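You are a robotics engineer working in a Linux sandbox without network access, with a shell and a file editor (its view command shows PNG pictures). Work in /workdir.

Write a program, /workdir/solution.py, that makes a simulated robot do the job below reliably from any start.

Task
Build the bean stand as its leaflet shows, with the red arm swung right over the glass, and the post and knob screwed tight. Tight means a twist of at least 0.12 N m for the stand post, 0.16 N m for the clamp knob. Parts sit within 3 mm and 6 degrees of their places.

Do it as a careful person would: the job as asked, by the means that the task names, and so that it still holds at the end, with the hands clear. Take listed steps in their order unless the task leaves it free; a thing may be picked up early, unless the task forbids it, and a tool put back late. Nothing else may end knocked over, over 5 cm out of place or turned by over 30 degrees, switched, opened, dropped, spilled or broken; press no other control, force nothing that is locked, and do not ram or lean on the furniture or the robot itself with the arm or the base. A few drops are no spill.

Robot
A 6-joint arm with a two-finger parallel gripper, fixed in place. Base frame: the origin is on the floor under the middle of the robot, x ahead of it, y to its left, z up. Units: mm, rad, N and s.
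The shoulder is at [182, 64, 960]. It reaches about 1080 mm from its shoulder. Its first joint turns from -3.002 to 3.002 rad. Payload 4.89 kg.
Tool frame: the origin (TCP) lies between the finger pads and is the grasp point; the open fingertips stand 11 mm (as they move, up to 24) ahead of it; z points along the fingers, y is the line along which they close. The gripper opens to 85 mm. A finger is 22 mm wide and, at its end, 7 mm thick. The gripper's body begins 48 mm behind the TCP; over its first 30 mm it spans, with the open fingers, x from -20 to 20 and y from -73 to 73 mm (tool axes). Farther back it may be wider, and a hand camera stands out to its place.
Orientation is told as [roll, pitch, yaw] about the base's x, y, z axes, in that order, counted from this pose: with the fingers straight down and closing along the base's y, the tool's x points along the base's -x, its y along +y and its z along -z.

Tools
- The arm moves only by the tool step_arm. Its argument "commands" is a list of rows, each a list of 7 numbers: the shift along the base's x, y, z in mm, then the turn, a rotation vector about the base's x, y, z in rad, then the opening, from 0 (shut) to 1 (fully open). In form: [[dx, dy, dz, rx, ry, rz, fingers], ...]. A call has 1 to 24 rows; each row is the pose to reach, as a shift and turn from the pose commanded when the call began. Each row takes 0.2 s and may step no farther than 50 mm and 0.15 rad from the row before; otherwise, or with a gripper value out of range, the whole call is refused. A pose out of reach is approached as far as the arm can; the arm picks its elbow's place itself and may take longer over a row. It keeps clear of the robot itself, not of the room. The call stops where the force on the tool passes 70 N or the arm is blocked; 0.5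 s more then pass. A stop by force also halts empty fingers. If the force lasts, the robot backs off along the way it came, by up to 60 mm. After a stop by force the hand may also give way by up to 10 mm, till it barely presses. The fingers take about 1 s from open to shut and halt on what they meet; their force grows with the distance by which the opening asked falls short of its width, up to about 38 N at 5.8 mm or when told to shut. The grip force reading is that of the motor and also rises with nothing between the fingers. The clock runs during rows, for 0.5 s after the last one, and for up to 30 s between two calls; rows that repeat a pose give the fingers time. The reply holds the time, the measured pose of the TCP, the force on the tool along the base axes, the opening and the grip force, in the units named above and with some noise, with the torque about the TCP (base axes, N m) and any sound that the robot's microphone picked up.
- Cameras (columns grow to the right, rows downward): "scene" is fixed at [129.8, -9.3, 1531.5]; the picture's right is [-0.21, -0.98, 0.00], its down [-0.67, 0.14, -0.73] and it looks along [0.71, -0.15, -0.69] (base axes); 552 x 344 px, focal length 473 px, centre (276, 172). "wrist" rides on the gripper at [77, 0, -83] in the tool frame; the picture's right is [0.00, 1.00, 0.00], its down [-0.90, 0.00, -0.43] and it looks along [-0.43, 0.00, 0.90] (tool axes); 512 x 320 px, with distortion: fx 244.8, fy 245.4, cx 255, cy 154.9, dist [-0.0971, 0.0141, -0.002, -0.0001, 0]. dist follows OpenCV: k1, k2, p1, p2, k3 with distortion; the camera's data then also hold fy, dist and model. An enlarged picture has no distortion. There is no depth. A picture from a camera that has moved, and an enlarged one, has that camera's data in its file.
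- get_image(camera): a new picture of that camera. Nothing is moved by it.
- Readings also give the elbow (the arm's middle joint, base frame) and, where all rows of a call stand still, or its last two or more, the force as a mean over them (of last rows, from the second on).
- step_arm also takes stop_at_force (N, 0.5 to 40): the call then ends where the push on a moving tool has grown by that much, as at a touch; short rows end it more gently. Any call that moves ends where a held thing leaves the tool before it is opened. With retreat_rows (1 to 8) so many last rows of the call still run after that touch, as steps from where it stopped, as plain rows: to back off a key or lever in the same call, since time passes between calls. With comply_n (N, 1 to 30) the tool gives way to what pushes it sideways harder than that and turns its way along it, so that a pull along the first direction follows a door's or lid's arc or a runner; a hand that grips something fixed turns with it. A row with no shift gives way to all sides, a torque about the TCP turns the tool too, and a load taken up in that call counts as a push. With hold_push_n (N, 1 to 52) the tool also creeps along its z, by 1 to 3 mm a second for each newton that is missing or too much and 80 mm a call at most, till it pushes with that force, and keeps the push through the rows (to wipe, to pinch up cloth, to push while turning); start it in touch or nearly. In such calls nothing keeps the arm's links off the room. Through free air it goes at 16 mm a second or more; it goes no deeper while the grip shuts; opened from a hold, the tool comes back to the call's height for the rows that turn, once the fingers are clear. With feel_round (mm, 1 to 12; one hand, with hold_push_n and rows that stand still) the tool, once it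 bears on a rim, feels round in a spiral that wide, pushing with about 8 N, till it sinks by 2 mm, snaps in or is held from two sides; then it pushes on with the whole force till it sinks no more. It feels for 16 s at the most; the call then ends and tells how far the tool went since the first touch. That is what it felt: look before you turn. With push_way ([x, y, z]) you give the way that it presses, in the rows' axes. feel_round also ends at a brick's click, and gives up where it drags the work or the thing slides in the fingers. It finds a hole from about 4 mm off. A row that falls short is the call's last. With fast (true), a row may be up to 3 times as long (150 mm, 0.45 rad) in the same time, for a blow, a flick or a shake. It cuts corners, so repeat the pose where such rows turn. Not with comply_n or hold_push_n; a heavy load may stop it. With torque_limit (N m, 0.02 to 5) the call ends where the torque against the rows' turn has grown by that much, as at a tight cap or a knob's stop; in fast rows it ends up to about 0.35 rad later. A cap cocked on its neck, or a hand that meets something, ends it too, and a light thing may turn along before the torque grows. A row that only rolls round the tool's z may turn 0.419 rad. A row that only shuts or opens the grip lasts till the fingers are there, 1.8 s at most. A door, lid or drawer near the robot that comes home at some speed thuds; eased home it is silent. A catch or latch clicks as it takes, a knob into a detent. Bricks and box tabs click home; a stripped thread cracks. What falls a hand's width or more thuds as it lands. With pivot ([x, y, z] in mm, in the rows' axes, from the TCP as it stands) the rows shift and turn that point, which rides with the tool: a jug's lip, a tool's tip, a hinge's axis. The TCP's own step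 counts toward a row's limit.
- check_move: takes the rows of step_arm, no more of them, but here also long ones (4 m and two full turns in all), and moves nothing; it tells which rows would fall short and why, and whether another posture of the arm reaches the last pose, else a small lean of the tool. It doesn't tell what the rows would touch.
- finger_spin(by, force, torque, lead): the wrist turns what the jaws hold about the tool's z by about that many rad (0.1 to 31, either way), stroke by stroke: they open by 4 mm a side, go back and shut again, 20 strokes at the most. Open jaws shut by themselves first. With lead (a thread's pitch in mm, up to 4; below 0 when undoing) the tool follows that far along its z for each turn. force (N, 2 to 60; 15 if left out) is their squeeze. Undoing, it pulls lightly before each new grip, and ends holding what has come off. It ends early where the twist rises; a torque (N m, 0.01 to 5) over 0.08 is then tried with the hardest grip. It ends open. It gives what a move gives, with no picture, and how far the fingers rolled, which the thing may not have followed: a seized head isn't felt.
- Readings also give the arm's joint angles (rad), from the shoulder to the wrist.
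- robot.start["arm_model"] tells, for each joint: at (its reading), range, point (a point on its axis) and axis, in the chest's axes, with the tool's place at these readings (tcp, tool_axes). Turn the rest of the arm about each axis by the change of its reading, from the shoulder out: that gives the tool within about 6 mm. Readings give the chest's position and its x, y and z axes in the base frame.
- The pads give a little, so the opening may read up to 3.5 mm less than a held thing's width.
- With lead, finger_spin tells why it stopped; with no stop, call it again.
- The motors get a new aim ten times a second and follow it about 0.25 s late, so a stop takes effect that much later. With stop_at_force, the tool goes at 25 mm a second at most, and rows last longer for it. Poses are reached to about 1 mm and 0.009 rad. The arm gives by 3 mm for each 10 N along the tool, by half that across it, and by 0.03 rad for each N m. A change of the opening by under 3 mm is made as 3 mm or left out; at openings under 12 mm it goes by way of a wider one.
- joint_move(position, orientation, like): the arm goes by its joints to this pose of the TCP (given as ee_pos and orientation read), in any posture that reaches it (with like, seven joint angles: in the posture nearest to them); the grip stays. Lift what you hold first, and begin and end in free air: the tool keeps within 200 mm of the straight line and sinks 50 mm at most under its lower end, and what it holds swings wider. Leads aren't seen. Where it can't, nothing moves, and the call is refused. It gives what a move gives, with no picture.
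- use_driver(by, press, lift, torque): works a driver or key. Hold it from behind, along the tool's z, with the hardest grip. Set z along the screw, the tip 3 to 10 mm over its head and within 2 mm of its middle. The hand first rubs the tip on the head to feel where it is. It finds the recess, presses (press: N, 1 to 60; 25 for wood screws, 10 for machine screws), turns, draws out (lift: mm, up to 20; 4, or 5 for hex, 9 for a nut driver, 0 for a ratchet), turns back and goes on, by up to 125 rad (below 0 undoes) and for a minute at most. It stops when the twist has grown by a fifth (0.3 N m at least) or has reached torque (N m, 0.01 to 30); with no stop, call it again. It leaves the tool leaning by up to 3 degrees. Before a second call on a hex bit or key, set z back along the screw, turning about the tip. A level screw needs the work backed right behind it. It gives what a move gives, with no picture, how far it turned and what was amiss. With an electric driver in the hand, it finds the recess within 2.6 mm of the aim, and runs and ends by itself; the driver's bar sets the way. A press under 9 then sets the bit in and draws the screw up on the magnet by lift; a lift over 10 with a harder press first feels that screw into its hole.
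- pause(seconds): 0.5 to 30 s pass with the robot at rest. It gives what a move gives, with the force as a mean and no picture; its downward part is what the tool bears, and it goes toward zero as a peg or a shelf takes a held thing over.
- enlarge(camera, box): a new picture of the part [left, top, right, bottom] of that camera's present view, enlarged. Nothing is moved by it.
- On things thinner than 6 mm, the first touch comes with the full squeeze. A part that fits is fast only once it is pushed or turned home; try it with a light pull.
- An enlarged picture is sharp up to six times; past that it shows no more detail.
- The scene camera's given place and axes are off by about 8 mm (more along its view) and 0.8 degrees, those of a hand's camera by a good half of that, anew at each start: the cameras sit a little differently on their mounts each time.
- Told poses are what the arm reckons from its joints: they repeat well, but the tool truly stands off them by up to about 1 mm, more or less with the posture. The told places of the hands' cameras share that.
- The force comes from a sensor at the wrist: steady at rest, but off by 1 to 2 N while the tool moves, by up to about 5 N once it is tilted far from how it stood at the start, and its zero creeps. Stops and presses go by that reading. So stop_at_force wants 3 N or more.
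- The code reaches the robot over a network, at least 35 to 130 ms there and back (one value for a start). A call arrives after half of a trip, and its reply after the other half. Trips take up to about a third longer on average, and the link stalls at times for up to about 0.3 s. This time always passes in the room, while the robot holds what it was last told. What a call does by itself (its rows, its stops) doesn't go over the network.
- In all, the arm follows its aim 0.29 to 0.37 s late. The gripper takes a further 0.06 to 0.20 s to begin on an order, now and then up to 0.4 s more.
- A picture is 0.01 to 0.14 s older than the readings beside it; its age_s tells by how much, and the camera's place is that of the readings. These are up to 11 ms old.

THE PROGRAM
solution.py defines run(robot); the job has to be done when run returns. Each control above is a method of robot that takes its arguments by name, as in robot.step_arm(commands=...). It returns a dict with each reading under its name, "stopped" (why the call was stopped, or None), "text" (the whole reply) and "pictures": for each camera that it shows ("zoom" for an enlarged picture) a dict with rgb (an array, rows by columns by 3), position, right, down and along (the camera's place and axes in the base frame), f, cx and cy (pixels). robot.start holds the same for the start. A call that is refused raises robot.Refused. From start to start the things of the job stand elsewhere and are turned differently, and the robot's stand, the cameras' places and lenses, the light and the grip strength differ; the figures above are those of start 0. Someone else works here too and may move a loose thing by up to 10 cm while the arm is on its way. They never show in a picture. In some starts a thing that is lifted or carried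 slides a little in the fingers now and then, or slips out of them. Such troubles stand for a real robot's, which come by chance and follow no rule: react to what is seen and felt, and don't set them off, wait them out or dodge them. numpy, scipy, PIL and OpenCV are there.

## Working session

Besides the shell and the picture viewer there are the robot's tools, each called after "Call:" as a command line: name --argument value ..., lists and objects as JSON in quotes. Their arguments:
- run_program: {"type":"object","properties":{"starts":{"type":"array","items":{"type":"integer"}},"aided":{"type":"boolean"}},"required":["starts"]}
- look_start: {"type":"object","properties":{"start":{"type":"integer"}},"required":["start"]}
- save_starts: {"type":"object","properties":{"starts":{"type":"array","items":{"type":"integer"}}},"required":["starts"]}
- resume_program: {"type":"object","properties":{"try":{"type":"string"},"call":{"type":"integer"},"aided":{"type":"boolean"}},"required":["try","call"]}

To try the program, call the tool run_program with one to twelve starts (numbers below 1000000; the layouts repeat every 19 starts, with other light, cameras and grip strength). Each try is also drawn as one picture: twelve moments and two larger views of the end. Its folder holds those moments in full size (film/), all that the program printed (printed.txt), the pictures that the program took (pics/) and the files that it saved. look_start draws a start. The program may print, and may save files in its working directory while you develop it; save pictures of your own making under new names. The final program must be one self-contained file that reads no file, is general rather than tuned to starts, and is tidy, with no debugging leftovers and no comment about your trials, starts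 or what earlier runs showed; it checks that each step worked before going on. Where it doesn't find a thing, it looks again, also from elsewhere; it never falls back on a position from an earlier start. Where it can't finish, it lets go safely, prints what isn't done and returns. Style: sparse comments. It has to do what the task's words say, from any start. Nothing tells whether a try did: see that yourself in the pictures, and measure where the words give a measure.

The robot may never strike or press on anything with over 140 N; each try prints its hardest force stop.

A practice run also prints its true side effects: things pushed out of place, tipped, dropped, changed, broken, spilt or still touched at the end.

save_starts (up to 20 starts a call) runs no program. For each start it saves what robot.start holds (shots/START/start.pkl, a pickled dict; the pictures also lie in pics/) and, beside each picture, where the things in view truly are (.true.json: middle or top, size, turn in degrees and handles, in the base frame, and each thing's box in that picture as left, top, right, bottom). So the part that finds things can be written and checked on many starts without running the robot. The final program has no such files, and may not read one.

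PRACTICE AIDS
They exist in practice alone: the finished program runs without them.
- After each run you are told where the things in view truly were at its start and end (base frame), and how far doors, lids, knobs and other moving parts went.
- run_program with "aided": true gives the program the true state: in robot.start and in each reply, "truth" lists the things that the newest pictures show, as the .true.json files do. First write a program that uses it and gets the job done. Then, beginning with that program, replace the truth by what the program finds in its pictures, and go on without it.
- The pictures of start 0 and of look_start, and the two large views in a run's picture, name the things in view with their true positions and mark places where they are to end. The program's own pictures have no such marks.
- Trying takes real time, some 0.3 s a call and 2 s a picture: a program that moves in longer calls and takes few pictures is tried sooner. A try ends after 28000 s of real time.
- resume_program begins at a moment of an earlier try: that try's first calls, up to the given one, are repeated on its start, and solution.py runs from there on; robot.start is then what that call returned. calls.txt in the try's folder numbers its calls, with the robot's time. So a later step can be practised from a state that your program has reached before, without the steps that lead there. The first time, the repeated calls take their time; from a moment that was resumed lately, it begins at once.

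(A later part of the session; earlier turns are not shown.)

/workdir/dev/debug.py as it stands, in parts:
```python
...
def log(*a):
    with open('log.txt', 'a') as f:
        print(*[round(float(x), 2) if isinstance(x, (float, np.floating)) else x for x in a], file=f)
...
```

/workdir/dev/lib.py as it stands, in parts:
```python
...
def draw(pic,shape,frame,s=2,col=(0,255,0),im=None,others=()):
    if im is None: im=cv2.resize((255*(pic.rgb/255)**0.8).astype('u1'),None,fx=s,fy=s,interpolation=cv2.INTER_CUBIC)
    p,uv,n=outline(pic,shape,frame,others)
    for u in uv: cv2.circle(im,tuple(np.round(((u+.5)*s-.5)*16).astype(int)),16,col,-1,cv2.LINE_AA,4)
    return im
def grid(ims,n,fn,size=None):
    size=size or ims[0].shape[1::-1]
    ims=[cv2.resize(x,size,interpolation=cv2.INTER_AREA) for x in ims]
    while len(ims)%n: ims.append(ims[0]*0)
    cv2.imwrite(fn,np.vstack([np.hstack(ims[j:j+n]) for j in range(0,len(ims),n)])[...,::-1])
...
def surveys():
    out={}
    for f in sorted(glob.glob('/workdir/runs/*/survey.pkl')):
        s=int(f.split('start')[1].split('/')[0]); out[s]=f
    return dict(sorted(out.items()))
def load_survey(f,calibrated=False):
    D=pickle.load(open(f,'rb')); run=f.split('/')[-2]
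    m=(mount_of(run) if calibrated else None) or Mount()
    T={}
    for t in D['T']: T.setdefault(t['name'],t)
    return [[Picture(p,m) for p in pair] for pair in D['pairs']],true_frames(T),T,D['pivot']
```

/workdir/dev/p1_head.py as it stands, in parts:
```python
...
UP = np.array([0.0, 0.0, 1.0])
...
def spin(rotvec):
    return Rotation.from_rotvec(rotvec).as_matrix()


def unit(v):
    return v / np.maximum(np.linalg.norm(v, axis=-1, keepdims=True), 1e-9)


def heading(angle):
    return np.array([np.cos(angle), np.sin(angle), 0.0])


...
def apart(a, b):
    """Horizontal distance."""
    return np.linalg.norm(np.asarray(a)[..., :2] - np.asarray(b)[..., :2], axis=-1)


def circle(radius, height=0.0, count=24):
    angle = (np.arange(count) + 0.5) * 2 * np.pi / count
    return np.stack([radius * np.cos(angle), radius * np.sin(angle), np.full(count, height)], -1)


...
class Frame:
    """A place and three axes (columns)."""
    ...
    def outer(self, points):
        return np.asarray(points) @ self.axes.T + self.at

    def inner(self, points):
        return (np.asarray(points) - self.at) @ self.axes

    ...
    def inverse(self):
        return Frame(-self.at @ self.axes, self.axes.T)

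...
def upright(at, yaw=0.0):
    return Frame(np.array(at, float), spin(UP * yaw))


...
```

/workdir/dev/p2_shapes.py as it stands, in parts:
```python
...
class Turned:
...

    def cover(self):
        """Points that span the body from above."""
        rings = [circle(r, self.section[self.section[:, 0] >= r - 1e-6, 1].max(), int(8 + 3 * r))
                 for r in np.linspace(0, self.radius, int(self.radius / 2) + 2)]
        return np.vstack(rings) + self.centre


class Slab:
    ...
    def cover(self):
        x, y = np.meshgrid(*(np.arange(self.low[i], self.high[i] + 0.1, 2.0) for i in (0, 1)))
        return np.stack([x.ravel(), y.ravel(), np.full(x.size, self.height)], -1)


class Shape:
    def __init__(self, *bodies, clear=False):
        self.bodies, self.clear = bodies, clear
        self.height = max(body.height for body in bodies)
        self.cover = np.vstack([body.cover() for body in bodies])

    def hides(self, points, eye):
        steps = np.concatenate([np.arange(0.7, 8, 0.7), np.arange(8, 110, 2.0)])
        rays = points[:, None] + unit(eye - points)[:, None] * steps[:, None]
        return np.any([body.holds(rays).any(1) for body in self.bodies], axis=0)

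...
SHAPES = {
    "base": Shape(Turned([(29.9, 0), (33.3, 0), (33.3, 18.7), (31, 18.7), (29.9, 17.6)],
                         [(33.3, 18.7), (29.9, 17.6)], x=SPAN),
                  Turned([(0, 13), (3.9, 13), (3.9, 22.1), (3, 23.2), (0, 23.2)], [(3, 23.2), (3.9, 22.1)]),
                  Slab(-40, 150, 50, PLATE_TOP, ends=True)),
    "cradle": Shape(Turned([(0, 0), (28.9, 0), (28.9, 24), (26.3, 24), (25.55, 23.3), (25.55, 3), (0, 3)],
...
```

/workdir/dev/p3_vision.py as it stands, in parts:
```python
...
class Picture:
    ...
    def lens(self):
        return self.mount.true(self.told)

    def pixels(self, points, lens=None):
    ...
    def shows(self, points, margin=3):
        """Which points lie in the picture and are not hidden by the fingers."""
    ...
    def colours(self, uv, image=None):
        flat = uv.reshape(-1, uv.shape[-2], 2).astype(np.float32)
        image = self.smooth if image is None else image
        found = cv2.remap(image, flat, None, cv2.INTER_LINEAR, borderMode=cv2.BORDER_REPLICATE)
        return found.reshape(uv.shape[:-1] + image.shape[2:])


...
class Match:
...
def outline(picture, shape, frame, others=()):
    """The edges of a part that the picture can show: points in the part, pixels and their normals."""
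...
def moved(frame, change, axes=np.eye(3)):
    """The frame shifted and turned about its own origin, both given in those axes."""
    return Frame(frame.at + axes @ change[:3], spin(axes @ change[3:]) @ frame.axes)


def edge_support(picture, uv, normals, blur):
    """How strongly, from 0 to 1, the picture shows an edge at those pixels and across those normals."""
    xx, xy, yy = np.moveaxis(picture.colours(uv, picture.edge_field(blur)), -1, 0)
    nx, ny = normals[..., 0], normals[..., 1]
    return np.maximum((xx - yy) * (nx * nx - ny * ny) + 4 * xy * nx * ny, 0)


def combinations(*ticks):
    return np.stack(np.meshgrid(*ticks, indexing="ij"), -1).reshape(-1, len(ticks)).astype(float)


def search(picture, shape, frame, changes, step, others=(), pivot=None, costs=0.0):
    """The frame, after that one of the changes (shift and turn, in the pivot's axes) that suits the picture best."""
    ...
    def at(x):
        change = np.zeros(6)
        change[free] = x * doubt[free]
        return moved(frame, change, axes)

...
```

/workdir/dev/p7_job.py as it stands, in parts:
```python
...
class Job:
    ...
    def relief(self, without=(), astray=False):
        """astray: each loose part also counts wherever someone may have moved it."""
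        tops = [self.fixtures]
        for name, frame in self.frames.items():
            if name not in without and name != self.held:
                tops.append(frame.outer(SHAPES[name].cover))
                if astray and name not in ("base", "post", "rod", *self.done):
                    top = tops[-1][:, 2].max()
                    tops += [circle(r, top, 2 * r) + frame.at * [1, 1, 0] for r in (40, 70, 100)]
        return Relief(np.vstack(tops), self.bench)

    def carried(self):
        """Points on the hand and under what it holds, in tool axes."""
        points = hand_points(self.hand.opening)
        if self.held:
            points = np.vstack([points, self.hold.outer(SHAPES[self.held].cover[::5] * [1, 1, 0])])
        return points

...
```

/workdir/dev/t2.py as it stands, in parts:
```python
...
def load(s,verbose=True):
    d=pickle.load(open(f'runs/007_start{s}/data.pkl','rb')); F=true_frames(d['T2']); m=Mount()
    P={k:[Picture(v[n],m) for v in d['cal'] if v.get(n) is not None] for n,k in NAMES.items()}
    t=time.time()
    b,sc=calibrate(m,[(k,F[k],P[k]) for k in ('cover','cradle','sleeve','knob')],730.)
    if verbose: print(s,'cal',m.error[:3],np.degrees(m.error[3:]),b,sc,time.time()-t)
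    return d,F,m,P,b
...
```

View /workdir/v/a.png

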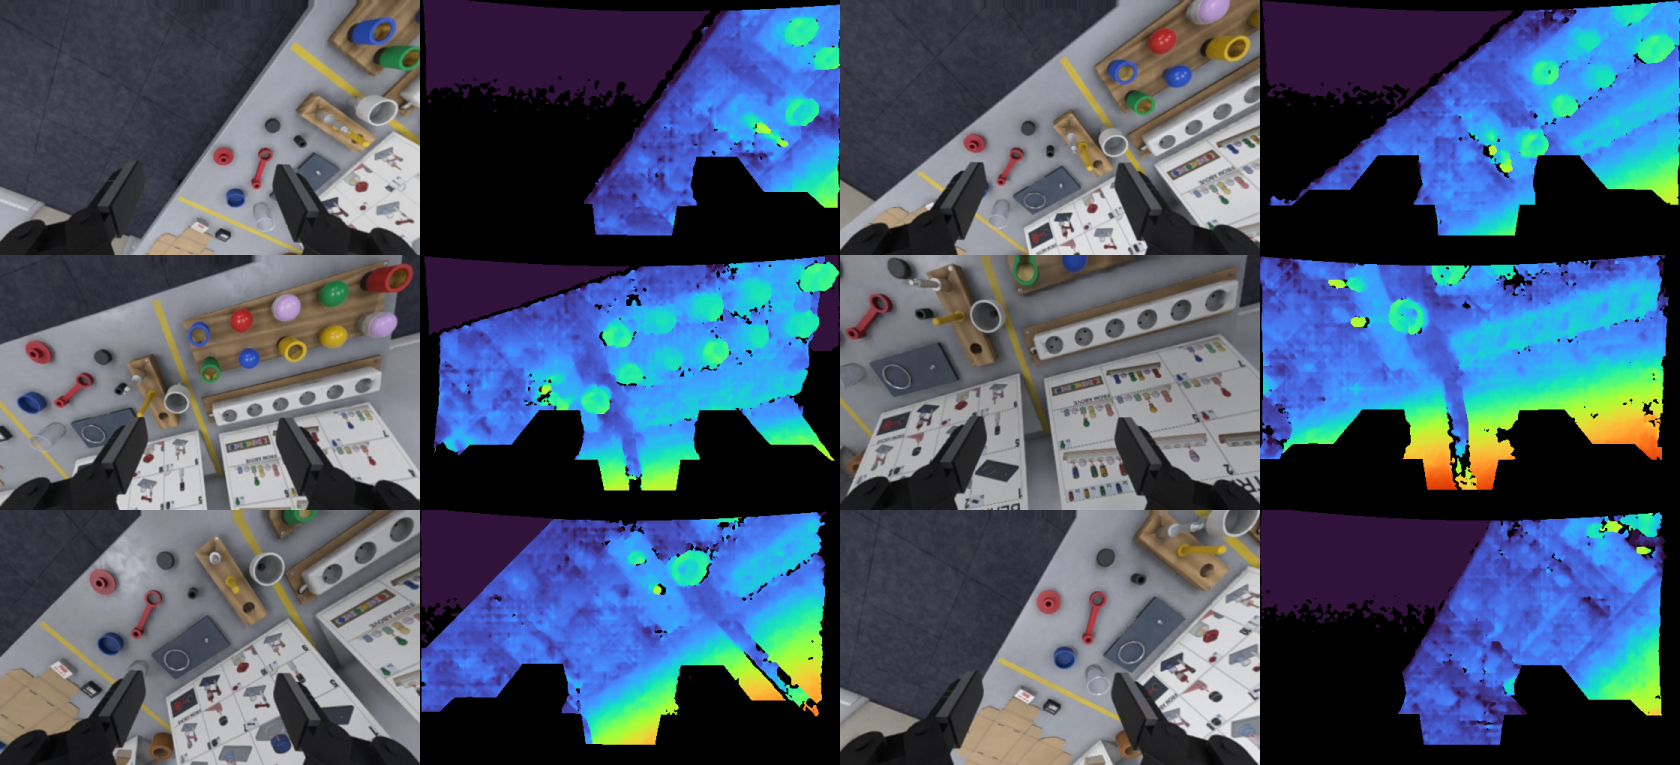

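```bash
cd /workdir; python3 - <<'E'
import re
p='dev/p2_shapes.py'; s=open(p).read()
s=s.replace('''    def cover(self):
        """Points that span the body from above."""
        rings = [circle(r, self.section[self.section[:, 0] >= r - 1e-6, 1].max(), int(8 + 3 * r))
                 for r in np.linspace(0, self.radius, int(self.radius / 2) + 2)]
        return np.vstack(rings) + self.centre
''','''    def skin(self):
        """Points all over the surface."""
        sides = zip(self.section, np.roll(self.section, -1, axis=0))
        steps = [step for a, b in sides if a[0] + b[0] > 0
                 for step in np.linspace(a, b, int(np.linalg.norm(b - a) / 2.5) + 1, endpoint=False)]
        return np.vstack([circle(r, h, int(2 + 2.6 * r)) for r, h in steps]) + self.centre
''')
s=s.replace('''    def cover(self):
        x, y = np.meshgrid(*(np.arange(self.low[i], self.high[i] + 0.1, 2.0) for i in (0, 1)))
        return np.stack([x.ravel(), y.ravel(), np.full(x.size, self.height)], -1)
''','''    def skin(self):
        x, y = (np.linspace(self.low[i], self.high[i], int((self.high[i] - self.low[i]) / 2.5) + 2) for i in (0, 1))
        return combinations(x, y, [0, self.height])
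''')
s=s.replace('''    def __init__(self, *bodies, clear=False):
        self.bodies, self.clear = bodies, clear
        self.height = max(body.height for body in bodies)
        self.cover = np.vstack([body.cover() for body in bodies])
''','''    def __init__(self, paint, *bodies, clear=False):
        self.paint, self.bodies, self.clear = paint, bodies, clear
        self.round = len(bodies) == 1
        self.height = max(body.height for body in bodies)
        self.skin = np.vstack([body.skin() for body in bodies])
        self.spots = self.skin[np.linspace(0, len(self.skin) - 1, 150).astype(int)]
''')
for n,c in dict(base='slate',cradle='blue',glass='pale',post='plain',sleeve='black',arm='red',knob='black',hopper='plain',rod='yellow',cover='red').items():
    s=s.replace(f'"{n}": Shape(',f'"{n}": Shape(\n        "{c}", ')
s=re.sub(r'\n {16,18}(Turned|Slab)',r'\n        \1',s)
open(p,'w').write(s)
p='dev/p3_vision.py'; s=open(p).read()
c='''def combinations(*ticks):
    return np.stack(np.meshgrid(*ticks, indexing="ij"), -1).reshape(-1, len(ticks)).astype(float)


'''
s=s.replace(c,''); open(p,'w').write(s)
p='dev/p1_head.py'; s=open(p).read()
s=s.replace('def circle(',c+'def circle('); open(p,'w').write(s)
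E
sed -i 's/SHAPES\[name\].cover)/SHAPES[name].skin)/; s/SHAPES\[self.held\].cover\[::5\] \* \[1, 1, 0\]/SHAPES[self.held].skin[::9]/' dev/p7_job.py
cat > dev/p4_find.py <<'E'

# ---------------------------------------------------------------- finding the parts

# Ranges of lightness, red over green and blue over green, as logarithms against the bench's colour.
PAINTS = {
    "red": [(-1.3, 0.2), (0.5, 2.0), (-0.2, 0.35)],
    "blue": [(-1.4, 0.0), (-0.6, -0.12), (0.33, 1.3)],
    "yellow": [(-1.2, 0.2), (0.05, 0.33), (-2.2, -0.7)],
    "slate": [(-1.1, -0.3), (-0.2, -0.04), (0.06, 0.3)],
    "black": [(-3.0, -0.4), (-0.08, 0.06), (-0.06, 0.1)],
    "pale": [(-0.35, 0.6), (-0.08, 0.06), (-0.06, 0.1)],
    "plain": [(-0.7, 0.8), (-0.08, 0.08), (-0.1, 0.08)],
}


def paint_match(colours, white, paint):
    """How well, from 0 to 1, colours suit a paint."""
    red, green, blue = np.moveaxis(np.log(colours / white + 0.05), -1, 0)
    miss = 0.0
    for value, (low, high), give in zip(((red + green + blue) / 3, red - green, blue - green), PAINTS[paint],
                                        (0.15, 0.06, 0.06)):
        miss = miss + (np.maximum(np.maximum(low - value, value - high), 0) / give) ** 2
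    return 1 / (1 + miss)


class Overview:
    """Pictures laid over one another level by level, as if seen from straight above."""

    CELL, LEVEL, WAYS, BORDER = 2.0, 4.0, 8, 90

    def __init__(self, pictures, bench, white, low, high):
        self.bench, self.corner = bench, np.array(low, float) - self.BORDER * self.CELL
        self.size = np.ceil((np.array(high) - low) / self.CELL).astype(int)
        self.sheets = [self.flatten(picture, white) for picture in pictures]
        self.levels = {}

    def flatten(self, picture, white):
        """The picture as cast on the bench: its weight, and its edges by direction and its paints, weighted."""
        eye = picture.lens.at
        cell = (eye[2] - self.bench) / 280
        ticks = np.arange(-100, 101) * 4 * cell
        ground = combinations(eye[0] + ticks, eye[1] + ticks, self.bench).reshape(len(ticks), -1, 3)
        weight = picture.shows(ground) * np.maximum(unit(eye - ground)[..., 2] - 0.5, 0) * 2 / cell
        x, y, width, height = cv2.boundingRect((weight > 0).astype(np.uint8))
        crop = np.s_[y:y + height, x:x + width]

        def finer(values):
            return cv2.resize(values[crop].astype(np.float32), None, fx=4, fy=4)

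        flat = picture.colours(finer(picture.pixels(ground)))
        weight = cv2.erode(finer(weight), np.ones((7, 7)))
        dy, dx = (cv2.Sobel(flat, -1, *way, scale=0.125) / (cv2.blur(flat.mean(2), (9, 9))[..., None] + 60)
                  for way in ((1, 0), (0, 1)))
        xx, xy, yy = (dx * dx).sum(2), (dx * dy).sum(2), (dy * dy).sum(2)
        cosine, sine = (xx - yy) / (xx + yy + 0.03 ** 2), 2 * xy / (xx + yy + 0.03 ** 2)
        edges = [cv2.GaussianBlur(np.maximum(cosine * float(np.cos(a)) + sine * float(np.sin(a)), 0), (0, 0), 1.0)
                 for a in np.arange(self.WAYS) * 2 * np.pi / self.WAYS]
        clutter = cv2.GaussianBlur(np.mean(edges, axis=0), (0, 0), 6)
        layers = [edge - clutter for edge in edges] + [paint_match(flat, white, paint) for paint in PAINTS]
        return eye, ground[y, x, :2] - 1.5 * cell, cell, [layer * weight for layer in layers] + [weight]

    def layer(self, level, index):
        if (level, index) not in self.levels:
            size = tuple(self.size[::-1] + 2 * self.BORDER)
            total = np.zeros(size[::-1], np.float32)
            for eye, corner, cell, layers in self.sheets:
                spread = (eye[2] - self.bench) / max(eye[2] - self.bench - level * self.LEVEL, 20)
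                x, y = (eye[:2] + (self.corner - eye[:2]) * spread - corner) / cell
                warp = np.array([[self.CELL * spread / cell, 0, y], [0, self.CELL * spread / cell, x]])
                total += cv2.warpAffine(layers[index], warp, size, flags=cv2.INTER_LINEAR | cv2.WARP_INVERSE_MAP)
            self.levels[level, index] = total if index < 0 else total / (self.layer(level, -1) + 0.1)
        return self.levels[level, index]

    def gather(self, points, indices):
        """The mean over these points of their layers, for every place to which they could be shifted."""
        cells = np.round(points / [self.CELL, self.CELL, self.LEVEL]).astype(int) + [self.BORDER, self.BORDER, 0]
        total = np.zeros(self.size, np.float32)
        for (x, y, level), index in zip(cells, indices):
            total += self.layer(level, index)[x:x + self.size[0], y:y + self.size[1]]
        return total / len(cells)

    def likely_frames(self, shape, rest, count):
        """The places at which a part that rests so suits the pictures best."""
        eye = rest.inner(UP * 3000 + [30, 20, 0])
        points, tangents = shape.edges(eye)
        chosen = np.linspace(0, len(points) - 1, 70).astype(int)
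        points, tangents = rest.outer(points[chosen]), tangents[chosen] @ rest.axes.T
        spots = rest.outer(shape.spots[~shape.hides(shape.spots, eye)][::2])
        paint = [self.WAYS + list(PAINTS).index(shape.paint)] * len(spots)
        yaws = [0.0] if shape.round and abs(rest.axes[2, 2]) > 0.99 else np.arange(72) * np.pi / 36
        best, turn = np.full(self.size, -1.0), np.zeros(self.size)
        for yaw in yaws:
            ways = np.round((np.arctan2(tangents[:, 0], -tangents[:, 1]) + yaw) / np.pi * self.WAYS).astype(int)
            turned = upright([0, 0, 0], yaw)
            score = self.gather(turned.outer(points), ways % self.WAYS) * self.gather(turned.outer(spots), paint)
            turn[score > best] = yaw
            best = np.maximum(best, score)
        peaks = np.argwhere((best == ndimage.maximum_filter(best, 11)) & (best > 0.01))
        peaks = peaks[np.argsort(-best[tuple(peaks.T)])[:count]]
        return [(best[tuple(peak)], upright([*(self.corner + (peak + self.BORDER) * self.CELL), self.bench], turn[tuple(peak)]) @ rest)
                for peak in peaks]
E
cat > dev/t13.py <<'E'
exec(open('/workdir/dev/lib.py').read())
S=surveys()
for s in [int(a) for a in sys.argv[1:]] or S:
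    pairs,F,T,piv=load_survey(S[s],False)
    pics=[p for pair in pairs[:6] for p in pair]
    px=np.vstack([p.smooth[:200:4,::4].reshape(-1,3) for p in pics]); b=px.mean(1); white=np.median(px[b>np.median(b)],0)
    t=time.time()
    O=Overview(pics,730,white,(400,-450),(1150,550)); t1=time.time()-t
    out=[]
    for n,f in F.items():
        c=O.likely_frames(SHAPES[n],Frame(UP*(f.at[2]-730)),20)
        r=[i for i,(sc,g) in enumerate(c) if apart(g.at,f.at)<14]
        o=[sc for sc,g in c if apart(g.at,f.at)>=14]
        out.append(f"{n} {r[0] if r else '-'} {c[r[0]][0] if r else 0:.2f}/{o[0] if o else 0:.2f}")
    print(s,' | '.join(out),round(t1,1),round(time.time()-t,1),flush=True)
E
python3 dev/t13.py
```

```text
19 base 0 0.37/0.25 | cradle 0 0.42/0.05 | glass 12 0.12/0.20 | sleeve 0 0.17/0.09 | arm 0 0.30/0.16 | hopper 0 0.42/0.14 | rod 0 0.08/0.05 | cover 0 0.34/0.13 | post - 0.00/0.07 | knob 0 0.30/0.11 2.6 10.2
20 base 0 0.32/0.21 | cradle 0 0.25/0.10 | glass 2 0.19/0.23 | sleeve 0 0.12/0.07 | arm 0 0.21/0.16 | hopper 0 0.32/0.19 | rod 0 0.05/0.01 | cover 0 0.31/0.12 | post 10 0.04/0.07 | knob 0 0.31/0.14 2.8 10.0
21 base 0 0.42/0.24 | cradle 0 0.40/0.20 | glass 0 0.35/0.15 | sleeve 0 0.29/0.10 | arm 0 0.31/0.12 | hopper 0 0.43/0.15 | rod 0 0.14/0.04 | cover 0 0.33/0.12 | post 4 0.06/0.07 | knob 0 0.42/0.14 2.8 10.5
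22 base 0 0.35/0.24 | cradle 0 0.34/0.06 | glass 1 0.21/0.23 | sleeve 0 0.23/0.07 | arm 0 0.21/0.11 | hopper 0 0.39/0.12 | rod 0 0.07/0.00 | cover 0 0.30/0.06 | post - 0.00/0.09 | knob 0 0.34/0.17 3.1 9.1
23 base 0 0.38/0.26 | cradle 0 0.42/0.20 | glass 8 0.12/0.25 | sleeve 0 0.21/0.10 | arm 0 0.24/0.14 | hopper 0 0.43/0.11 | rod 0 0.08/0.00 | cover 0 0.33/0.10 | post - 0.00/0.09 | knob 0 0.36/0.16 2.6 9.0
24 base 0 0.40/0.22 | cradle 0 0.50/0.09 | glass 0 0.26/0.19 | sleeve 0 0.28/0.09 | arm 0 0.33/0.15 | hopper 0 0.46/0.13 | rod 0 0.13/0.03 | cover 0 0.37/0.11 | post 6 0.06/0.08 | knob 0 0.39/0.13 2.9 10.0
25 base 0 0.38/0.22 | cradle 0 0.39/0.08 | glass 0 0.23/0.15 | sleeve 0 0.19/0.08 | arm 0 0.28/0.15 | hopper 0 0.37/0.12 | rod 0 0.11/0.03 | cover 0 0.33/0.13 | post 3 0.05/0.08 | knob 0 0.34/0.11 2.6 9.8
26 base 0 0.40/0.22 | cradle 0 0.49/0.07 | glass 1 0.23/0.23 | sleeve 0 0.23/0.08 | arm 0 0.33/0.15 | hopper 0 0.44/0.14 | rod 0 0.11/0.06 | cover 0 0.33/0.13 | post 11 0.05/0.07 | knob 0 0.37/0.11 2.6 9.5
27 base 0 0.40/0.27 | cradle 0 0.35/0.03 | glass 0 0.24/0.21 | sleeve 0 0.26/0.09 | arm 0 0.31/0.16 | hopper 0 0.43/0.15 | rod 0 0.11/0.01 | cover 0 0.36/0.10 | post 4 0.07/0.08 | knob 0 0.39/0.15 2.5 9.6
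28 base 0 0.38/0.28 | cradle 0 0.43/0.07 | glass 0 0.31/0.20 | sleeve 0 0.22/0.08 | arm 0 0.27/0.16 | hopper 0 0.37/0.18 | rod 0 0.07/0.03 | cover 0 0.26/0.13 | post 15 0.05/0.07 | knob 0 0.35/0.14 2.1 9.1
29 base 0 0.34/0.21 | cradle 0 0.35/0.10 | glass 0 0.25/0.21 | sleeve 0 0.22/0.09 | arm 0 0.26/0.13 | hopper 0 0.45/0.13 | rod 0 0.09/0.06 | cover 0 0.32/0.12 | post - 0.00/0.08 | knob 0 0.37/0.10 2.8 9.6
30 base 0 0.35/0.24 | cradle 0 0.45/0.11 | glass 1 0.22/0.31 | sleeve 0 0.21/0.07 | arm 0 0.26/0.12 | hopper 0 0.38/0.13 | rod 0 0.10/0.03 | cover 0 0.35/0.12 | post - 0.00/0.09 | knob 0 0.31/0.12 2.6 10.1
31 base 0 0.33/0.18 | cradle 0 0.24/0.12 | glass 2 0.14/0.22 | sleeve 0 0.16/0.06 | arm 0 0.19/0.11 | hopper 0 0.35/0.12 | rod 1 0.03/0.06 | cover 0 0.27/0.10 | post - 0.00/0.06 | knob 0 0.24/0.09 2.6 10.0
32 base - 0.00/0.37 | cradle 0 0.40/0.17 | glass 0 0.33/0.23 | sleeve 0 0.20/0.07 | arm 0 0.33/0.14 | hopper 0 0.34/0.13 | rod 0 0.11/0.04 | cover 0 0.39/0.12 | post 2 0.06/0.08 | knob 0 0.37/0.08 2.5 9.7
33 base 0 0.42/0.27 | cradle 0 0.41/0.19 | glass 0 0.27/0.26 | sleeve 0 0.22/0.09 | arm 0 0.33/0.14 | hopper 0 0.46/0.12 | rod 0 0.12/0.04 | cover 0 0.38/0.10 | post 2 0.07/0.10 | knob 0 0.44/0.15 2.6 9.9
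34 base 0 0.36/0.24 | cradle 0 0.30/0.09 | glass 0 0.23/0.20 | sleeve 0 0.17/0.09 | arm 0 0.23/0.15 | hopper 0 0.33/0.17 | rod 0 0.06/0.00 | cover 0 0.33/0.11 | post 17 0.05/0.08 | knob 0 0.35/0.13 2.5 10.3
35 base 0 0.41/0.23 | cradle 0 0.20/0.12 | glass 0 0.26/0.19 | sleeve 0 0.28/0.09 | arm 0 0.31/0.14 | hopper 0 0.45/0.17 | rod 0 0.13/0.03 | cover 0 0.39/0.14 | post 6 0.05/0.07 | knob 0 0.33/0.13 2.7 9.9
36 base 0 0.39/0.27 | cradle 0 0.37/0.12 | glass 0 0.26/0.21 | sleeve 0 0.28/0.08 | arm 0 0.27/0.20 | hopper 0 0.42/0.12 | rod 0 0.11/0.00 | cover 0 0.34/0.10 | post 12 0.05/0.10 | knob 0 0.34/0.15 2.6 9.7
37 base 0 0.44/0.25 | cradle 0 0.42/0.03 | glass 0 0.37/0.20 | sleeve 0 0.30/0.08 | arm 0 0.33/0.15 | hopper 0 0.44/0.14 | rod 0 0.16/0.00 | cover 0 0.41/0.11 | post 2 0.07/0.08 | knob 0 0.44/0.13 2.3 9.7
```

```bash
cd /workdir; grep -c . runs/019_start32/log.txt; grep -E "MOVED" runs/*/log.txt | cut -c1-170; python3 - <<'E'
import pickle
D=pickle.load(open('/workdir/runs/019_start32/survey.pkl','rb'))
print([(t['name'],t['centre'],t['yaw']) for t in D['T'] if t['name']=='stand base'])
E
```

```text
95
runs/017_start4/log.txt:MOVED knob [10.  67.  -0.7] -5.0 while going for cradle
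runs/022_start24/log.txt:MOVED sleeve [-57.71 -11.97  -0.79] 1.0 while going for sleeve
runs/022_start25/log.txt:MOVED knob [ 47.   -84.    -0.54] 1.0 while going for cradle
runs/022_start30/log.txt:MOVED glass [ 38.  -52.   -1.4] 3.0 while going for glass
runs/023_start24/log.txt:MOVED glass [ 85.   -23.    -0.44] 3.0 while going for glass
runs/023_start37/log.txt:MOVED arm [92.22 -8.52 -1.12] 25.25 while going for arm
[('stand base', [975.0, 129.0, 741.0], -44.0), ('stand base', [975.0, 129.0, 741.0], -44.0)]
```

```bash
cd /workdir; cat > dev/t14.py <<'E'
exec(open('/workdir/dev/lib.py').read())
S=surveys()
s=32; print(S[s])
pairs,F,T,piv=load_survey(S[s],False)
pics=[p for pair in pairs[:6] for p in pair]
px=np.vstack([p.smooth[:200:4,::4].reshape(-1,3) for p in pics]); b=px.mean(1); white=np.median(px[b>np.median(b)],0)
O=Overview(pics,730,white,(400,-450),(1150,550))
print(F['base'].at,F['base'].yaw,[(round(sc,2),g.at,round(g.yaw,2)) for sc,g in O.likely_frames(SHAPES['base'],Frame(UP*0),4)])
grid([draw(p,SHAPES['base'],F['base'],1) for p in pics[6::2]],3,'v/a.png')
E
python3 dev/t14.py
```

```text
/workdir/runs/019_start32/survey.pkl
[935.44 167.21 730.  ] -0.7679448708775048 [(np.float64(0.37), array([920., 158., 730.]), np.float64(-0.7)), (np.float64(0.23), array([896., 112., 730.]), np.float64(-0.17)), (np.float64(0.22), array([1046.,  180.,  730.]), np.float64(-2.09)), (np.float64(0.21), array([970., 190., 730.]), np.float64(-1.31))]
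```

View /workdir/v/a.png

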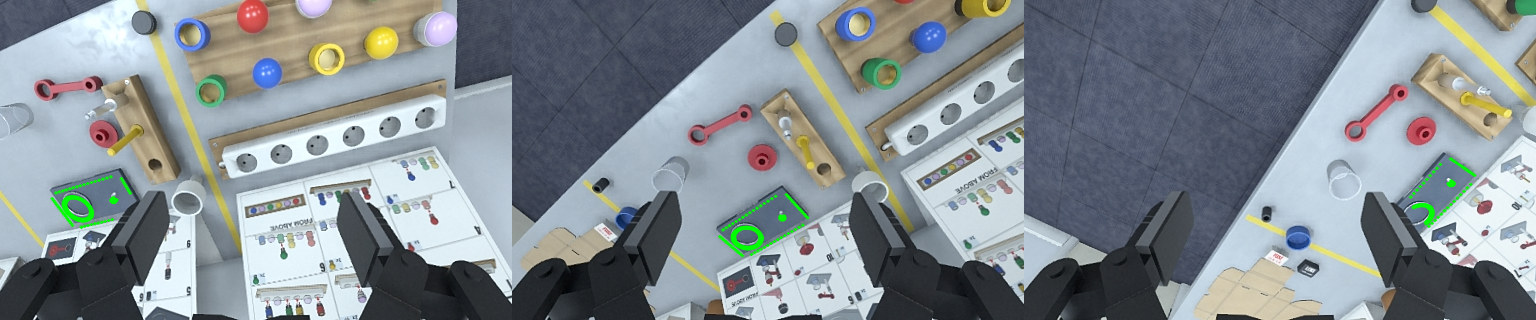

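```bash
cd /workdir; python3 - <<'E'
p='dev/p4_find.py'; s=open(p).read()
i=s.index('class Overview:')
s=s[:i]+'''class Overview:
    """Pictures laid over one another level by level, as if seen from straight above.

    Its layers: the edges that run in each of several ways, the paints, upright edges, and the weights.
    """

    CELL, LEVEL, WAYS, BORDER = 2.0, 4.0, 8, 80
    WALLS, WEIGHT = -2, -1

    def __init__(self, pictures, bench, white, low, high):
        self.bench, self.low = bench, np.array(low, float)
        self.size = np.ceil((high - self.low) / self.CELL).astype(int)
        ticks = [np.arange(count + 2 * self.BORDER) for count in self.size]
        self.cells = combinations(*ticks).reshape(len(ticks[0]), -1, 2).astype(np.float32)
        self.sheets = [self.flatten(picture, white) for picture in pictures]
        self.layers = {}

    def flatten(self, picture, white):
        """The picture's layers as cast on the bench."""
        eye = picture.lens.at
        grain = (eye[2] - self.bench) / 280
        ticks = np.arange(-100, 101) * 4 * grain
        ground = combinations(eye[0] + ticks, eye[1] + ticks, self.bench).reshape(len(ticks), -1, 3)
        weight = picture.shows(ground) * np.maximum(unit(eye - ground)[..., 2] - 0.5, 0) * 2 / grain
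        column, row, columns, rows = cv2.boundingRect((weight > 0).astype(np.uint8))

        def finer(values):
            return cv2.resize(values[row:row + rows, column:column + columns].astype(np.float32), None, fx=4, fy=4)

        flat = picture.colours(finer(picture.pixels(ground)))
        light = cv2.blur(flat.mean(2), (9, 9))[..., None] + 60
        dx, dy = (cv2.Sobel(flat, -1, *way, scale=0.125) / light for way in ((0, 1), (1, 0)))
        xx, xy, yy = (dx * dx).sum(2), (dx * dy).sum(2), (dy * dy).sum(2)

        def edges(x, y):
            along = ((yy - xx) * (x * x - y * y) - 4 * xy * x * y) / (xx + yy + 0.03 ** 2)
            return cv2.GaussianBlur(np.maximum(along, 0).astype(np.float32), (0, 0), 1.0)

        ways = [edges(*heading(way * np.pi / self.WAYS)[:2]) for way in range(self.WAYS)]
        clutter = cv2.GaussianBlur(np.mean(ways, axis=0), (0, 0), 6)
        walls = edges(*np.moveaxis(unit(finer(ground - eye)[..., :2]), -1, 0))
        layers = [*(way - clutter for way in ways), *(paint_match(flat, white, paint) for paint in PAINTS),
                  walls - clutter, 1]
        weight = cv2.erode(finer(weight), np.ones((7, 7)))
        return eye, ground[row, column, :2] - 1.5 * grain, grain, [layer * weight for layer in layers]

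    def layer(self, level, index, radius=0):
        """With a radius: the lesser of the values that far to the left and right, as each picture sees it."""
        if (level, index, radius) not in self.layers:
            total = 0
            for eye, corner, grain, layers in self.sheets:
                spread = (eye[2] - self.bench) / max(eye[2] - self.bench - level * self.LEVEL, 20)
                foot = (eye[:2] - self.low) / self.CELL + self.BORDER
                scale = self.CELL * spread / grain
                x, y = (eye[:2] - corner) / grain - foot * scale
                sheet = cv2.warpAffine(layers[index], np.array([[scale, 0, y], [0, scale, x]]), self.cells.shape[1::-1],
                                       flags=cv2.INTER_LINEAR | cv2.WARP_INVERSE_MAP)
                if radius:
                    side = unit(self.cells - foot.astype(np.float32)) * np.float32([1, -1]) * (radius / self.CELL)
                    sheet = np.minimum(*(cv2.remap(sheet, self.cells[..., ::-1] + way, None, cv2.INTER_LINEAR)
                                         for way in (side, -side)))
                total = total + sheet
            weight = 1 if index == self.WEIGHT else self.layer(level, self.WEIGHT) + 0.1
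            self.layers[level, index, radius] = total / weight
        return self.layers[level, index, radius]

    def gather(self, points, kinds):
        """The sum over these points of their layers, for every place to which they could be shifted."""
        cells = np.round(points / [self.CELL, self.CELL, self.LEVEL]).astype(int) + [self.BORDER, self.BORDER, 0]
        total = np.zeros(self.size, np.float32)
        for (x, y, level), kind in zip(cells, kinds):
            total += self.layer(level, *kind)[x:x + self.size[0], y:y + self.size[1]]
        return total

    def likely_frames(self, shape, rest, count):
        """The places at which a part that rests so suits the pictures best."""
        eye = rest.inner(UP * 3000 + [30, 20, 0])
        points, tangents = shape.edges(eye)
        chosen = np.linspace(0, len(points) - 1, 70).astype(int)
        points, tangents = rest.outer(points[chosen]), tangents[chosen] @ rest.axes.T
        spots = rest.outer(shape.spots[~shape.hides(shape.spots, eye)][::2])
        paint = [(self.WAYS + list(PAINTS).index(shape.paint),)] * len(spots)
        standing = shape.round and abs(rest.axes[2, 2]) > 0.99
        walls = 0
        if standing and shape.height > 60:
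            heights = np.linspace(0.3, 0.85, 4) * shape.height
            radii = [int(round(apart(shape.skin[np.abs(shape.skin[:, 2] - h) < 2], UP).max())) for h in heights]
            walls = self.gather(rest.outer(np.outer(heights, UP)), [(self.WALLS, r) for r in radii]) / len(radii)
        best, turn = np.zeros(self.size), np.zeros(self.size)
        for yaw in [0.0] if standing else np.arange(72) * np.pi / 36:
            ways = np.round((np.arctan2(tangents[:, 1], tangents[:, 0]) + yaw) / np.pi * self.WAYS).astype(int)
            turned = upright([0, 0, 0], yaw)
            edges = self.gather(turned.outer(points), zip(ways % self.WAYS)) / len(points)
            score = (edges + walls) * self.gather(turned.outer(spots), paint) / len(spots)
            turn[score > best] = yaw
            best = np.maximum(best, score)
        peaks = np.argwhere((best == ndimage.maximum_filter(best, 11)) & (best > max(0.5 * best.max(), 0.03)))
        peaks = peaks[np.argsort(-best[tuple(peaks.T)])[:count]]
        return [(best[tuple(peak)], upright([*(self.low + peak * self.CELL), self.bench], turn[tuple(peak)]) @ rest)
                for peak in peaks]


def judge(pictures, shape, frame, white, others=(), reach=4.0):
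    """How well, from 0 to 1, the best pictures bear out a part near that frame, and where they have it."""
    others = [(other, where) for other, where in others if not other.clear and apart(where.at, frame.at) < 200]
    worth = [p.shows(frame.outer(shape.spots)).mean() ** 2 * p.scale(frame.at) for p in pictures]
    chosen = [pictures[i] for i in np.argsort(worth)[::-1][:5] if worth[i] > 0.4 * max(worth)]
    for step in (reach / 2, 0.8):
        ticks = np.arange(-2, 3) * step
        turns = [0] if shape.round and abs(frame.axes[2, 2]) > 0.99 else ticks / 110
        changes = combinations(ticks, ticks, ticks[::2], 0, 0, turns)
        middle = Frame(frame.outer(shape.spots.mean(0)))
        scores, weights = [], []
        for picture in chosen:
            points, _, normals = outline(picture, shape, frame, others)
            if len(points) < 20:
                continue
            few = np.s_[::len(points) // 150 + 1]
            points, normals = middle.inner(frame.outer(points[few])), normals[few]
            uv = picture.pixels(middle.outer(points @ spin(changes[:, 3:]).transpose(0, 2, 1) + changes[:, None, :3]))
            blur = 0.5 if step < 1 else 0.8
            along = edge_support(picture, uv, normals, blur) - edge_support(picture, uv, normals[:, ::-1] * [1, -1], blur)
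            spots = frame.outer(shape.spots)
            spots = spots[picture.shows(spots) & ~shape.hides(shape.spots, frame.inner(picture.lens.at))]
            paint = paint_match(picture.colours(picture.pixels(spots)), white, shape.paint).mean() if len(spots) else 0
            scores.append(along.mean(1) * paint)
        if not scores:
            return 0.0, frame
        score = np.mean(scores, axis=0)
        frame = middle @ moved(Frame(np.zeros(3)), changes[score.argmax()]) @ middle.inverse() @ frame
    return float(score.max()), frame
'''
open(p,'w').write(s)
E
cat > dev/t13.py <<'E'
exec(open('/workdir/dev/lib.py').read())
S=surveys()
for s in [int(a) for a in sys.argv[1:]] or S:
    pairs,F,T,piv=load_survey(S[s],True)
    pics=[p for pair in pairs[:6] for p in pair]
    px=np.vstack([p.smooth[:200:4,::4].reshape(-1,3) for p in pics]); b=px.mean(1); white=np.median(px[b>np.median(b)],0)
    t=time.time()
    O=Overview(pics,729.5,white,(400,-450),(1150,550)); t1=time.time()-t
    out=[]
    for n,f in F.items():
        c=O.likely_frames(SHAPES[n],Frame(UP*(f.at[2]-730)),8)
        r=[i for i,(sc,g) in enumerate(c) if apart(g.at,f.at)<10]
        j=[judge(pics,SHAPES[n],g,white) for sc,g in c]
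        o=[j[i][0] for i in range(len(c)) if i not in r]
        out.append(f"{n[:3]} {r[0] if r else '-'} {j[r[0]][0] if r else 0:.2f}/{max(o+[0]):.2f} {apart(j[r[0]][1].at,f.at) if r else 0:.0f}")
    print(s,'|'.join(out),round(time.time()-t,1),flush=True)
E
(python3 dev/t13.py 19 20 21 22 23 24 25 26 27 > v/1.txt 2>&1 & python3 dev/t13.py 28 29 30 31 32 33 34 35 36 37 > v/2.txt 2>&1; wait); cat v/1.txt v/2.txt
```

```text
19 bas 0 0.66/0.40 2|cra 0 0.68/0.00 1|gla - 0.00/0.47 0|sle 0 0.71/0.00 2|arm 0 0.55/0.00 2|hop 0 0.81/0.00 2|rod 0 0.53/0.00 1|cov 0 0.66/0.00 3|pos 0 0.18/0.21 1|kno 0 0.58/0.00 1 23.5
20 bas 0 0.70/0.40 1|cra 0 0.67/0.00 2|gla 0 0.49/0.38 3|sle 0 0.72/0.00 2|arm 0 0.58/0.00 1|hop 0 0.79/0.00 1|rod 0 0.46/0.00 1|cov 0 0.66/0.00 1|pos 0 0.25/0.19 0|kno 0 0.73/0.00 1 21.6
21 bas 0 0.70/0.45 2|cra 0 0.66/0.00 1|gla 0 0.56/0.00 3|sle 0 0.84/0.00 2|arm 0 0.55/0.00 1|hop 0 0.78/0.00 1|rod 0 0.51/0.00 1|cov 0 0.60/0.00 2|pos 0 0.31/0.16 1|kno 0 0.74/0.00 1 23.1
22 bas 0 0.72/0.53 2|cra 0 0.69/0.00 3|gla 0 0.47/0.43 4|sle 0 0.74/0.00 2|arm 0 0.47/0.25 1|hop 0 0.76/0.00 1|rod 0 0.46/0.00 1|cov 0 0.62/0.00 3|pos 4 0.17/0.25 1|kno 0 0.72/0.00 3 24.8
23 bas 0 0.73/0.51 2|cra 0 0.69/0.00 3|gla 1 0.38/0.45 3|sle 0 0.80/0.00 2|arm 0 0.58/0.00 2|hop 0 0.80/0.00 1|rod 0 0.47/0.00 1|cov 0 0.68/0.00 2|pos 0 0.16/0.18 1|kno 0 0.75/0.00 2 24.1
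24 bas 0 0.68/0.44 1|cra 0 0.71/0.00 1|gla 1 0.45/0.37 1|sle 0 0.82/0.00 1|arm 0 0.61/0.00 1|hop 0 0.81/0.00 0|rod 0 0.50/0.00 1|cov 0 0.62/0.00 1|pos 0 0.34/0.20 0|kno 0 0.78/0.00 2 23.1
25 bas 0 0.65/0.37 4|cra 0 0.63/0.00 4|gla 0 0.45/0.12 4|sle 0 0.52/0.00 3|arm 0 0.56/0.34 2|hop 0 0.70/0.00 2|rod 0 0.49/0.00 2|cov 0 0.64/0.00 2|pos 0 0.14/0.20 1|kno 0 0.64/0.00 0 23.8
26 bas 0 0.67/0.43 2|cra 0 0.71/0.00 0|gla 0 0.44/0.42 3|sle 0 0.72/0.00 1|arm 0 0.63/0.00 1|hop 0 0.84/0.00 2|rod 0 0.53/0.00 1|cov 0 0.65/0.00 0|pos 0 0.17/0.22 0|kno 0 0.74/0.00 1 21.4
27 bas 0 0.68/0.42 2|cra 0 0.58/0.00 3|gla 0 0.47/0.36 5|sle 0 0.83/0.00 2|arm 0 0.59/0.00 3|hop 0 0.82/0.00 2|rod 0 0.53/0.00 1|cov 0 0.61/0.00 3|pos 2 0.17/0.27 1|kno 0 0.74/0.00 3 22.7
28 bas 0 0.65/0.39 2|cra 0 0.64/0.00 4|gla 0 0.48/0.37 3|sle 0 0.65/0.00 1|arm 0 0.55/0.00 2|hop 0 0.70/0.00 2|rod 0 0.29/0.00 3|cov 0 0.55/0.00 5|pos 2 0.24/0.18 2|kno 0 0.70/0.00 0 24.6
29 bas 0 0.60/0.36 1|cra 0 0.62/0.00 4|gla 1 0.47/0.41 3|sle 0 0.67/0.00 1|arm 0 0.51/0.29 2|hop 0 0.72/0.00 1|rod 0 0.40/0.00 0|cov 0 0.58/0.00 1|pos 0 0.22/0.22 1|kno 0 0.70/0.00 1 21.9
30 bas 0 0.66/0.40 2|cra 0 0.73/0.00 2|gla 2 0.43/0.47 2|sle 0 0.58/0.00 2|arm 0 0.63/0.33 1|hop 0 0.77/0.00 1|rod 0 0.50/0.00 1|cov 0 0.67/0.00 1|pos 1 0.17/0.18 1|kno 0 0.74/0.00 1 21.4
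31 bas 0 0.62/0.34 3|cra 0 0.60/0.00 1|gla 0 0.39/0.32 1|sle 0 0.60/0.00 3|arm 0 0.53/0.00 1|hop 0 0.72/0.00 2|rod 0 0.48/0.00 2|cov 0 0.62/0.00 2|pos 0 0.15/0.22 2|kno 0 0.70/0.00 2 21.3
32 bas 0 0.67/0.48 4|cra 0 0.65/0.00 2|gla 0 0.52/0.00 1|sle 0 0.58/0.00 1|arm 0 0.55/0.00 2|hop 0 0.69/0.00 3|rod 0 0.49/0.00 1|cov 0 0.68/0.00 1|pos 0 0.15/0.17 1|kno 0 0.60/0.00 2 21.9
33 bas 0 0.70/0.45 2|cra 0 0.65/0.24 3|gla 1 0.47/0.43 3|sle 0 0.47/0.28 1|arm 0 0.55/0.00 1|hop 0 0.72/0.00 1|rod 0 0.37/0.00 0|cov 0 0.63/0.00 2|pos 0 0.21/0.19 2|kno 0 0.74/0.00 2 24.2
34 bas 0 0.71/0.43 4|cra 0 0.71/0.00 2|gla 0 0.48/0.32 3|sle 0 0.65/0.25 2|arm 0 0.56/0.00 3|hop 0 0.82/0.00 2|rod 0 0.52/0.00 3|cov 0 0.63/0.00 3|pos 0 0.27/0.18 3|kno 0 0.77/0.00 2 23.9
35 bas 0 0.69/0.42 9|cra 0 0.55/0.13 15|gla 1 0.43/0.47 14|sle 0 0.82/0.00 8|arm 0 0.55/0.00 9|hop 0 0.72/0.00 8|rod 0 0.49/0.00 7|cov 0 0.73/0.00 9|pos 0 0.20/0.22 7|kno 0 0.69/0.00 9 23.2
36 bas 0 0.74/0.44 1|cra 0 0.71/0.00 3|gla 0 0.48/0.41 1|sle 0 0.80/0.00 1|arm 0 0.62/0.40 2|hop 0 0.84/0.00 1|rod 0 0.53/0.00 2|cov 0 0.67/0.00 2|pos 0 0.30/0.19 2|kno 0 0.77/0.00 2 22.3
37 bas 0 0.63/0.41 5|cra 0 0.61/0.00 2|gla 0 0.50/0.42 1|sle 0 0.60/0.00 2|arm 0 0.46/0.00 2|hop 0 0.76/0.00 3|rod 0 0.38/0.00 2|cov 0 0.60/0.00 2|pos 6 0.13/0.18 3|kno 0 0.65/0.00 1 18.3
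```

```bash
cd /workdir; cat > dev/t14.py <<'E'
exec(open('/workdir/dev/lib.py').read())
S=surveys(); ims=[]
def crop(p,shape,g,txt,col):
    im=draw(p,shape,g,3,col); uv=p.pixels(g.outer(shape.spots.mean(0)))*3
    raw=cv2.resize((255*(p.rgb/255)**0.8).astype('u1'),None,fx=3,fy=3,interpolation=cv2.INTER_CUBIC)
    a,b=[cv2.getRectSubPix(x,(200,200),tuple(map(float,uv))) for x in (raw,im)]
    cv2.putText(b,txt,(3,18),0,0.55,(255,0,255),2); return [a,b]
for s in (22,27,37,19):
    pairs,F,T,piv=load_survey(S[s],True)
    pics=[p for pair in pairs[:6] for p in pair]
    px=np.vstack([p.smooth[:200:4,::4].reshape(-1,3) for p in pics]); b=px.mean(1); white=np.median(px[b>np.median(b)],0)
    O=Overview(pics,729.5,white,(400,-450),(1150,550))
    for n in ('post','glass'):
        f=F[n]; shape=SHAPES[n]
        c=O.likely_frames(SHAPES[n],Frame(UP*(f.at[2]-730)),8)
        j=sorted([judge(pics,shape,g,white) for sc,g in c if apart(g.at,f.at)>10 and apart(g.at,F['hopper'].at)>20],key=lambda x:-x[0])
        for sc,g in [judge(pics,shape,f,white)]+(j+[(0,f)])[:1]:
            p=max(pics,key=lambda p:p.shows(g.outer(shape.spots)).mean()**2*p.scale(g.at)*min(apart(p.lens.at,g.at),150))
            ims+=crop(p,shape,g,f'{s} {n} {sc:.2f}',(0,255,0))
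grid(ims,8,'v/a.png')
E
python3 dev/t14.py
```

```text
(no output)
```

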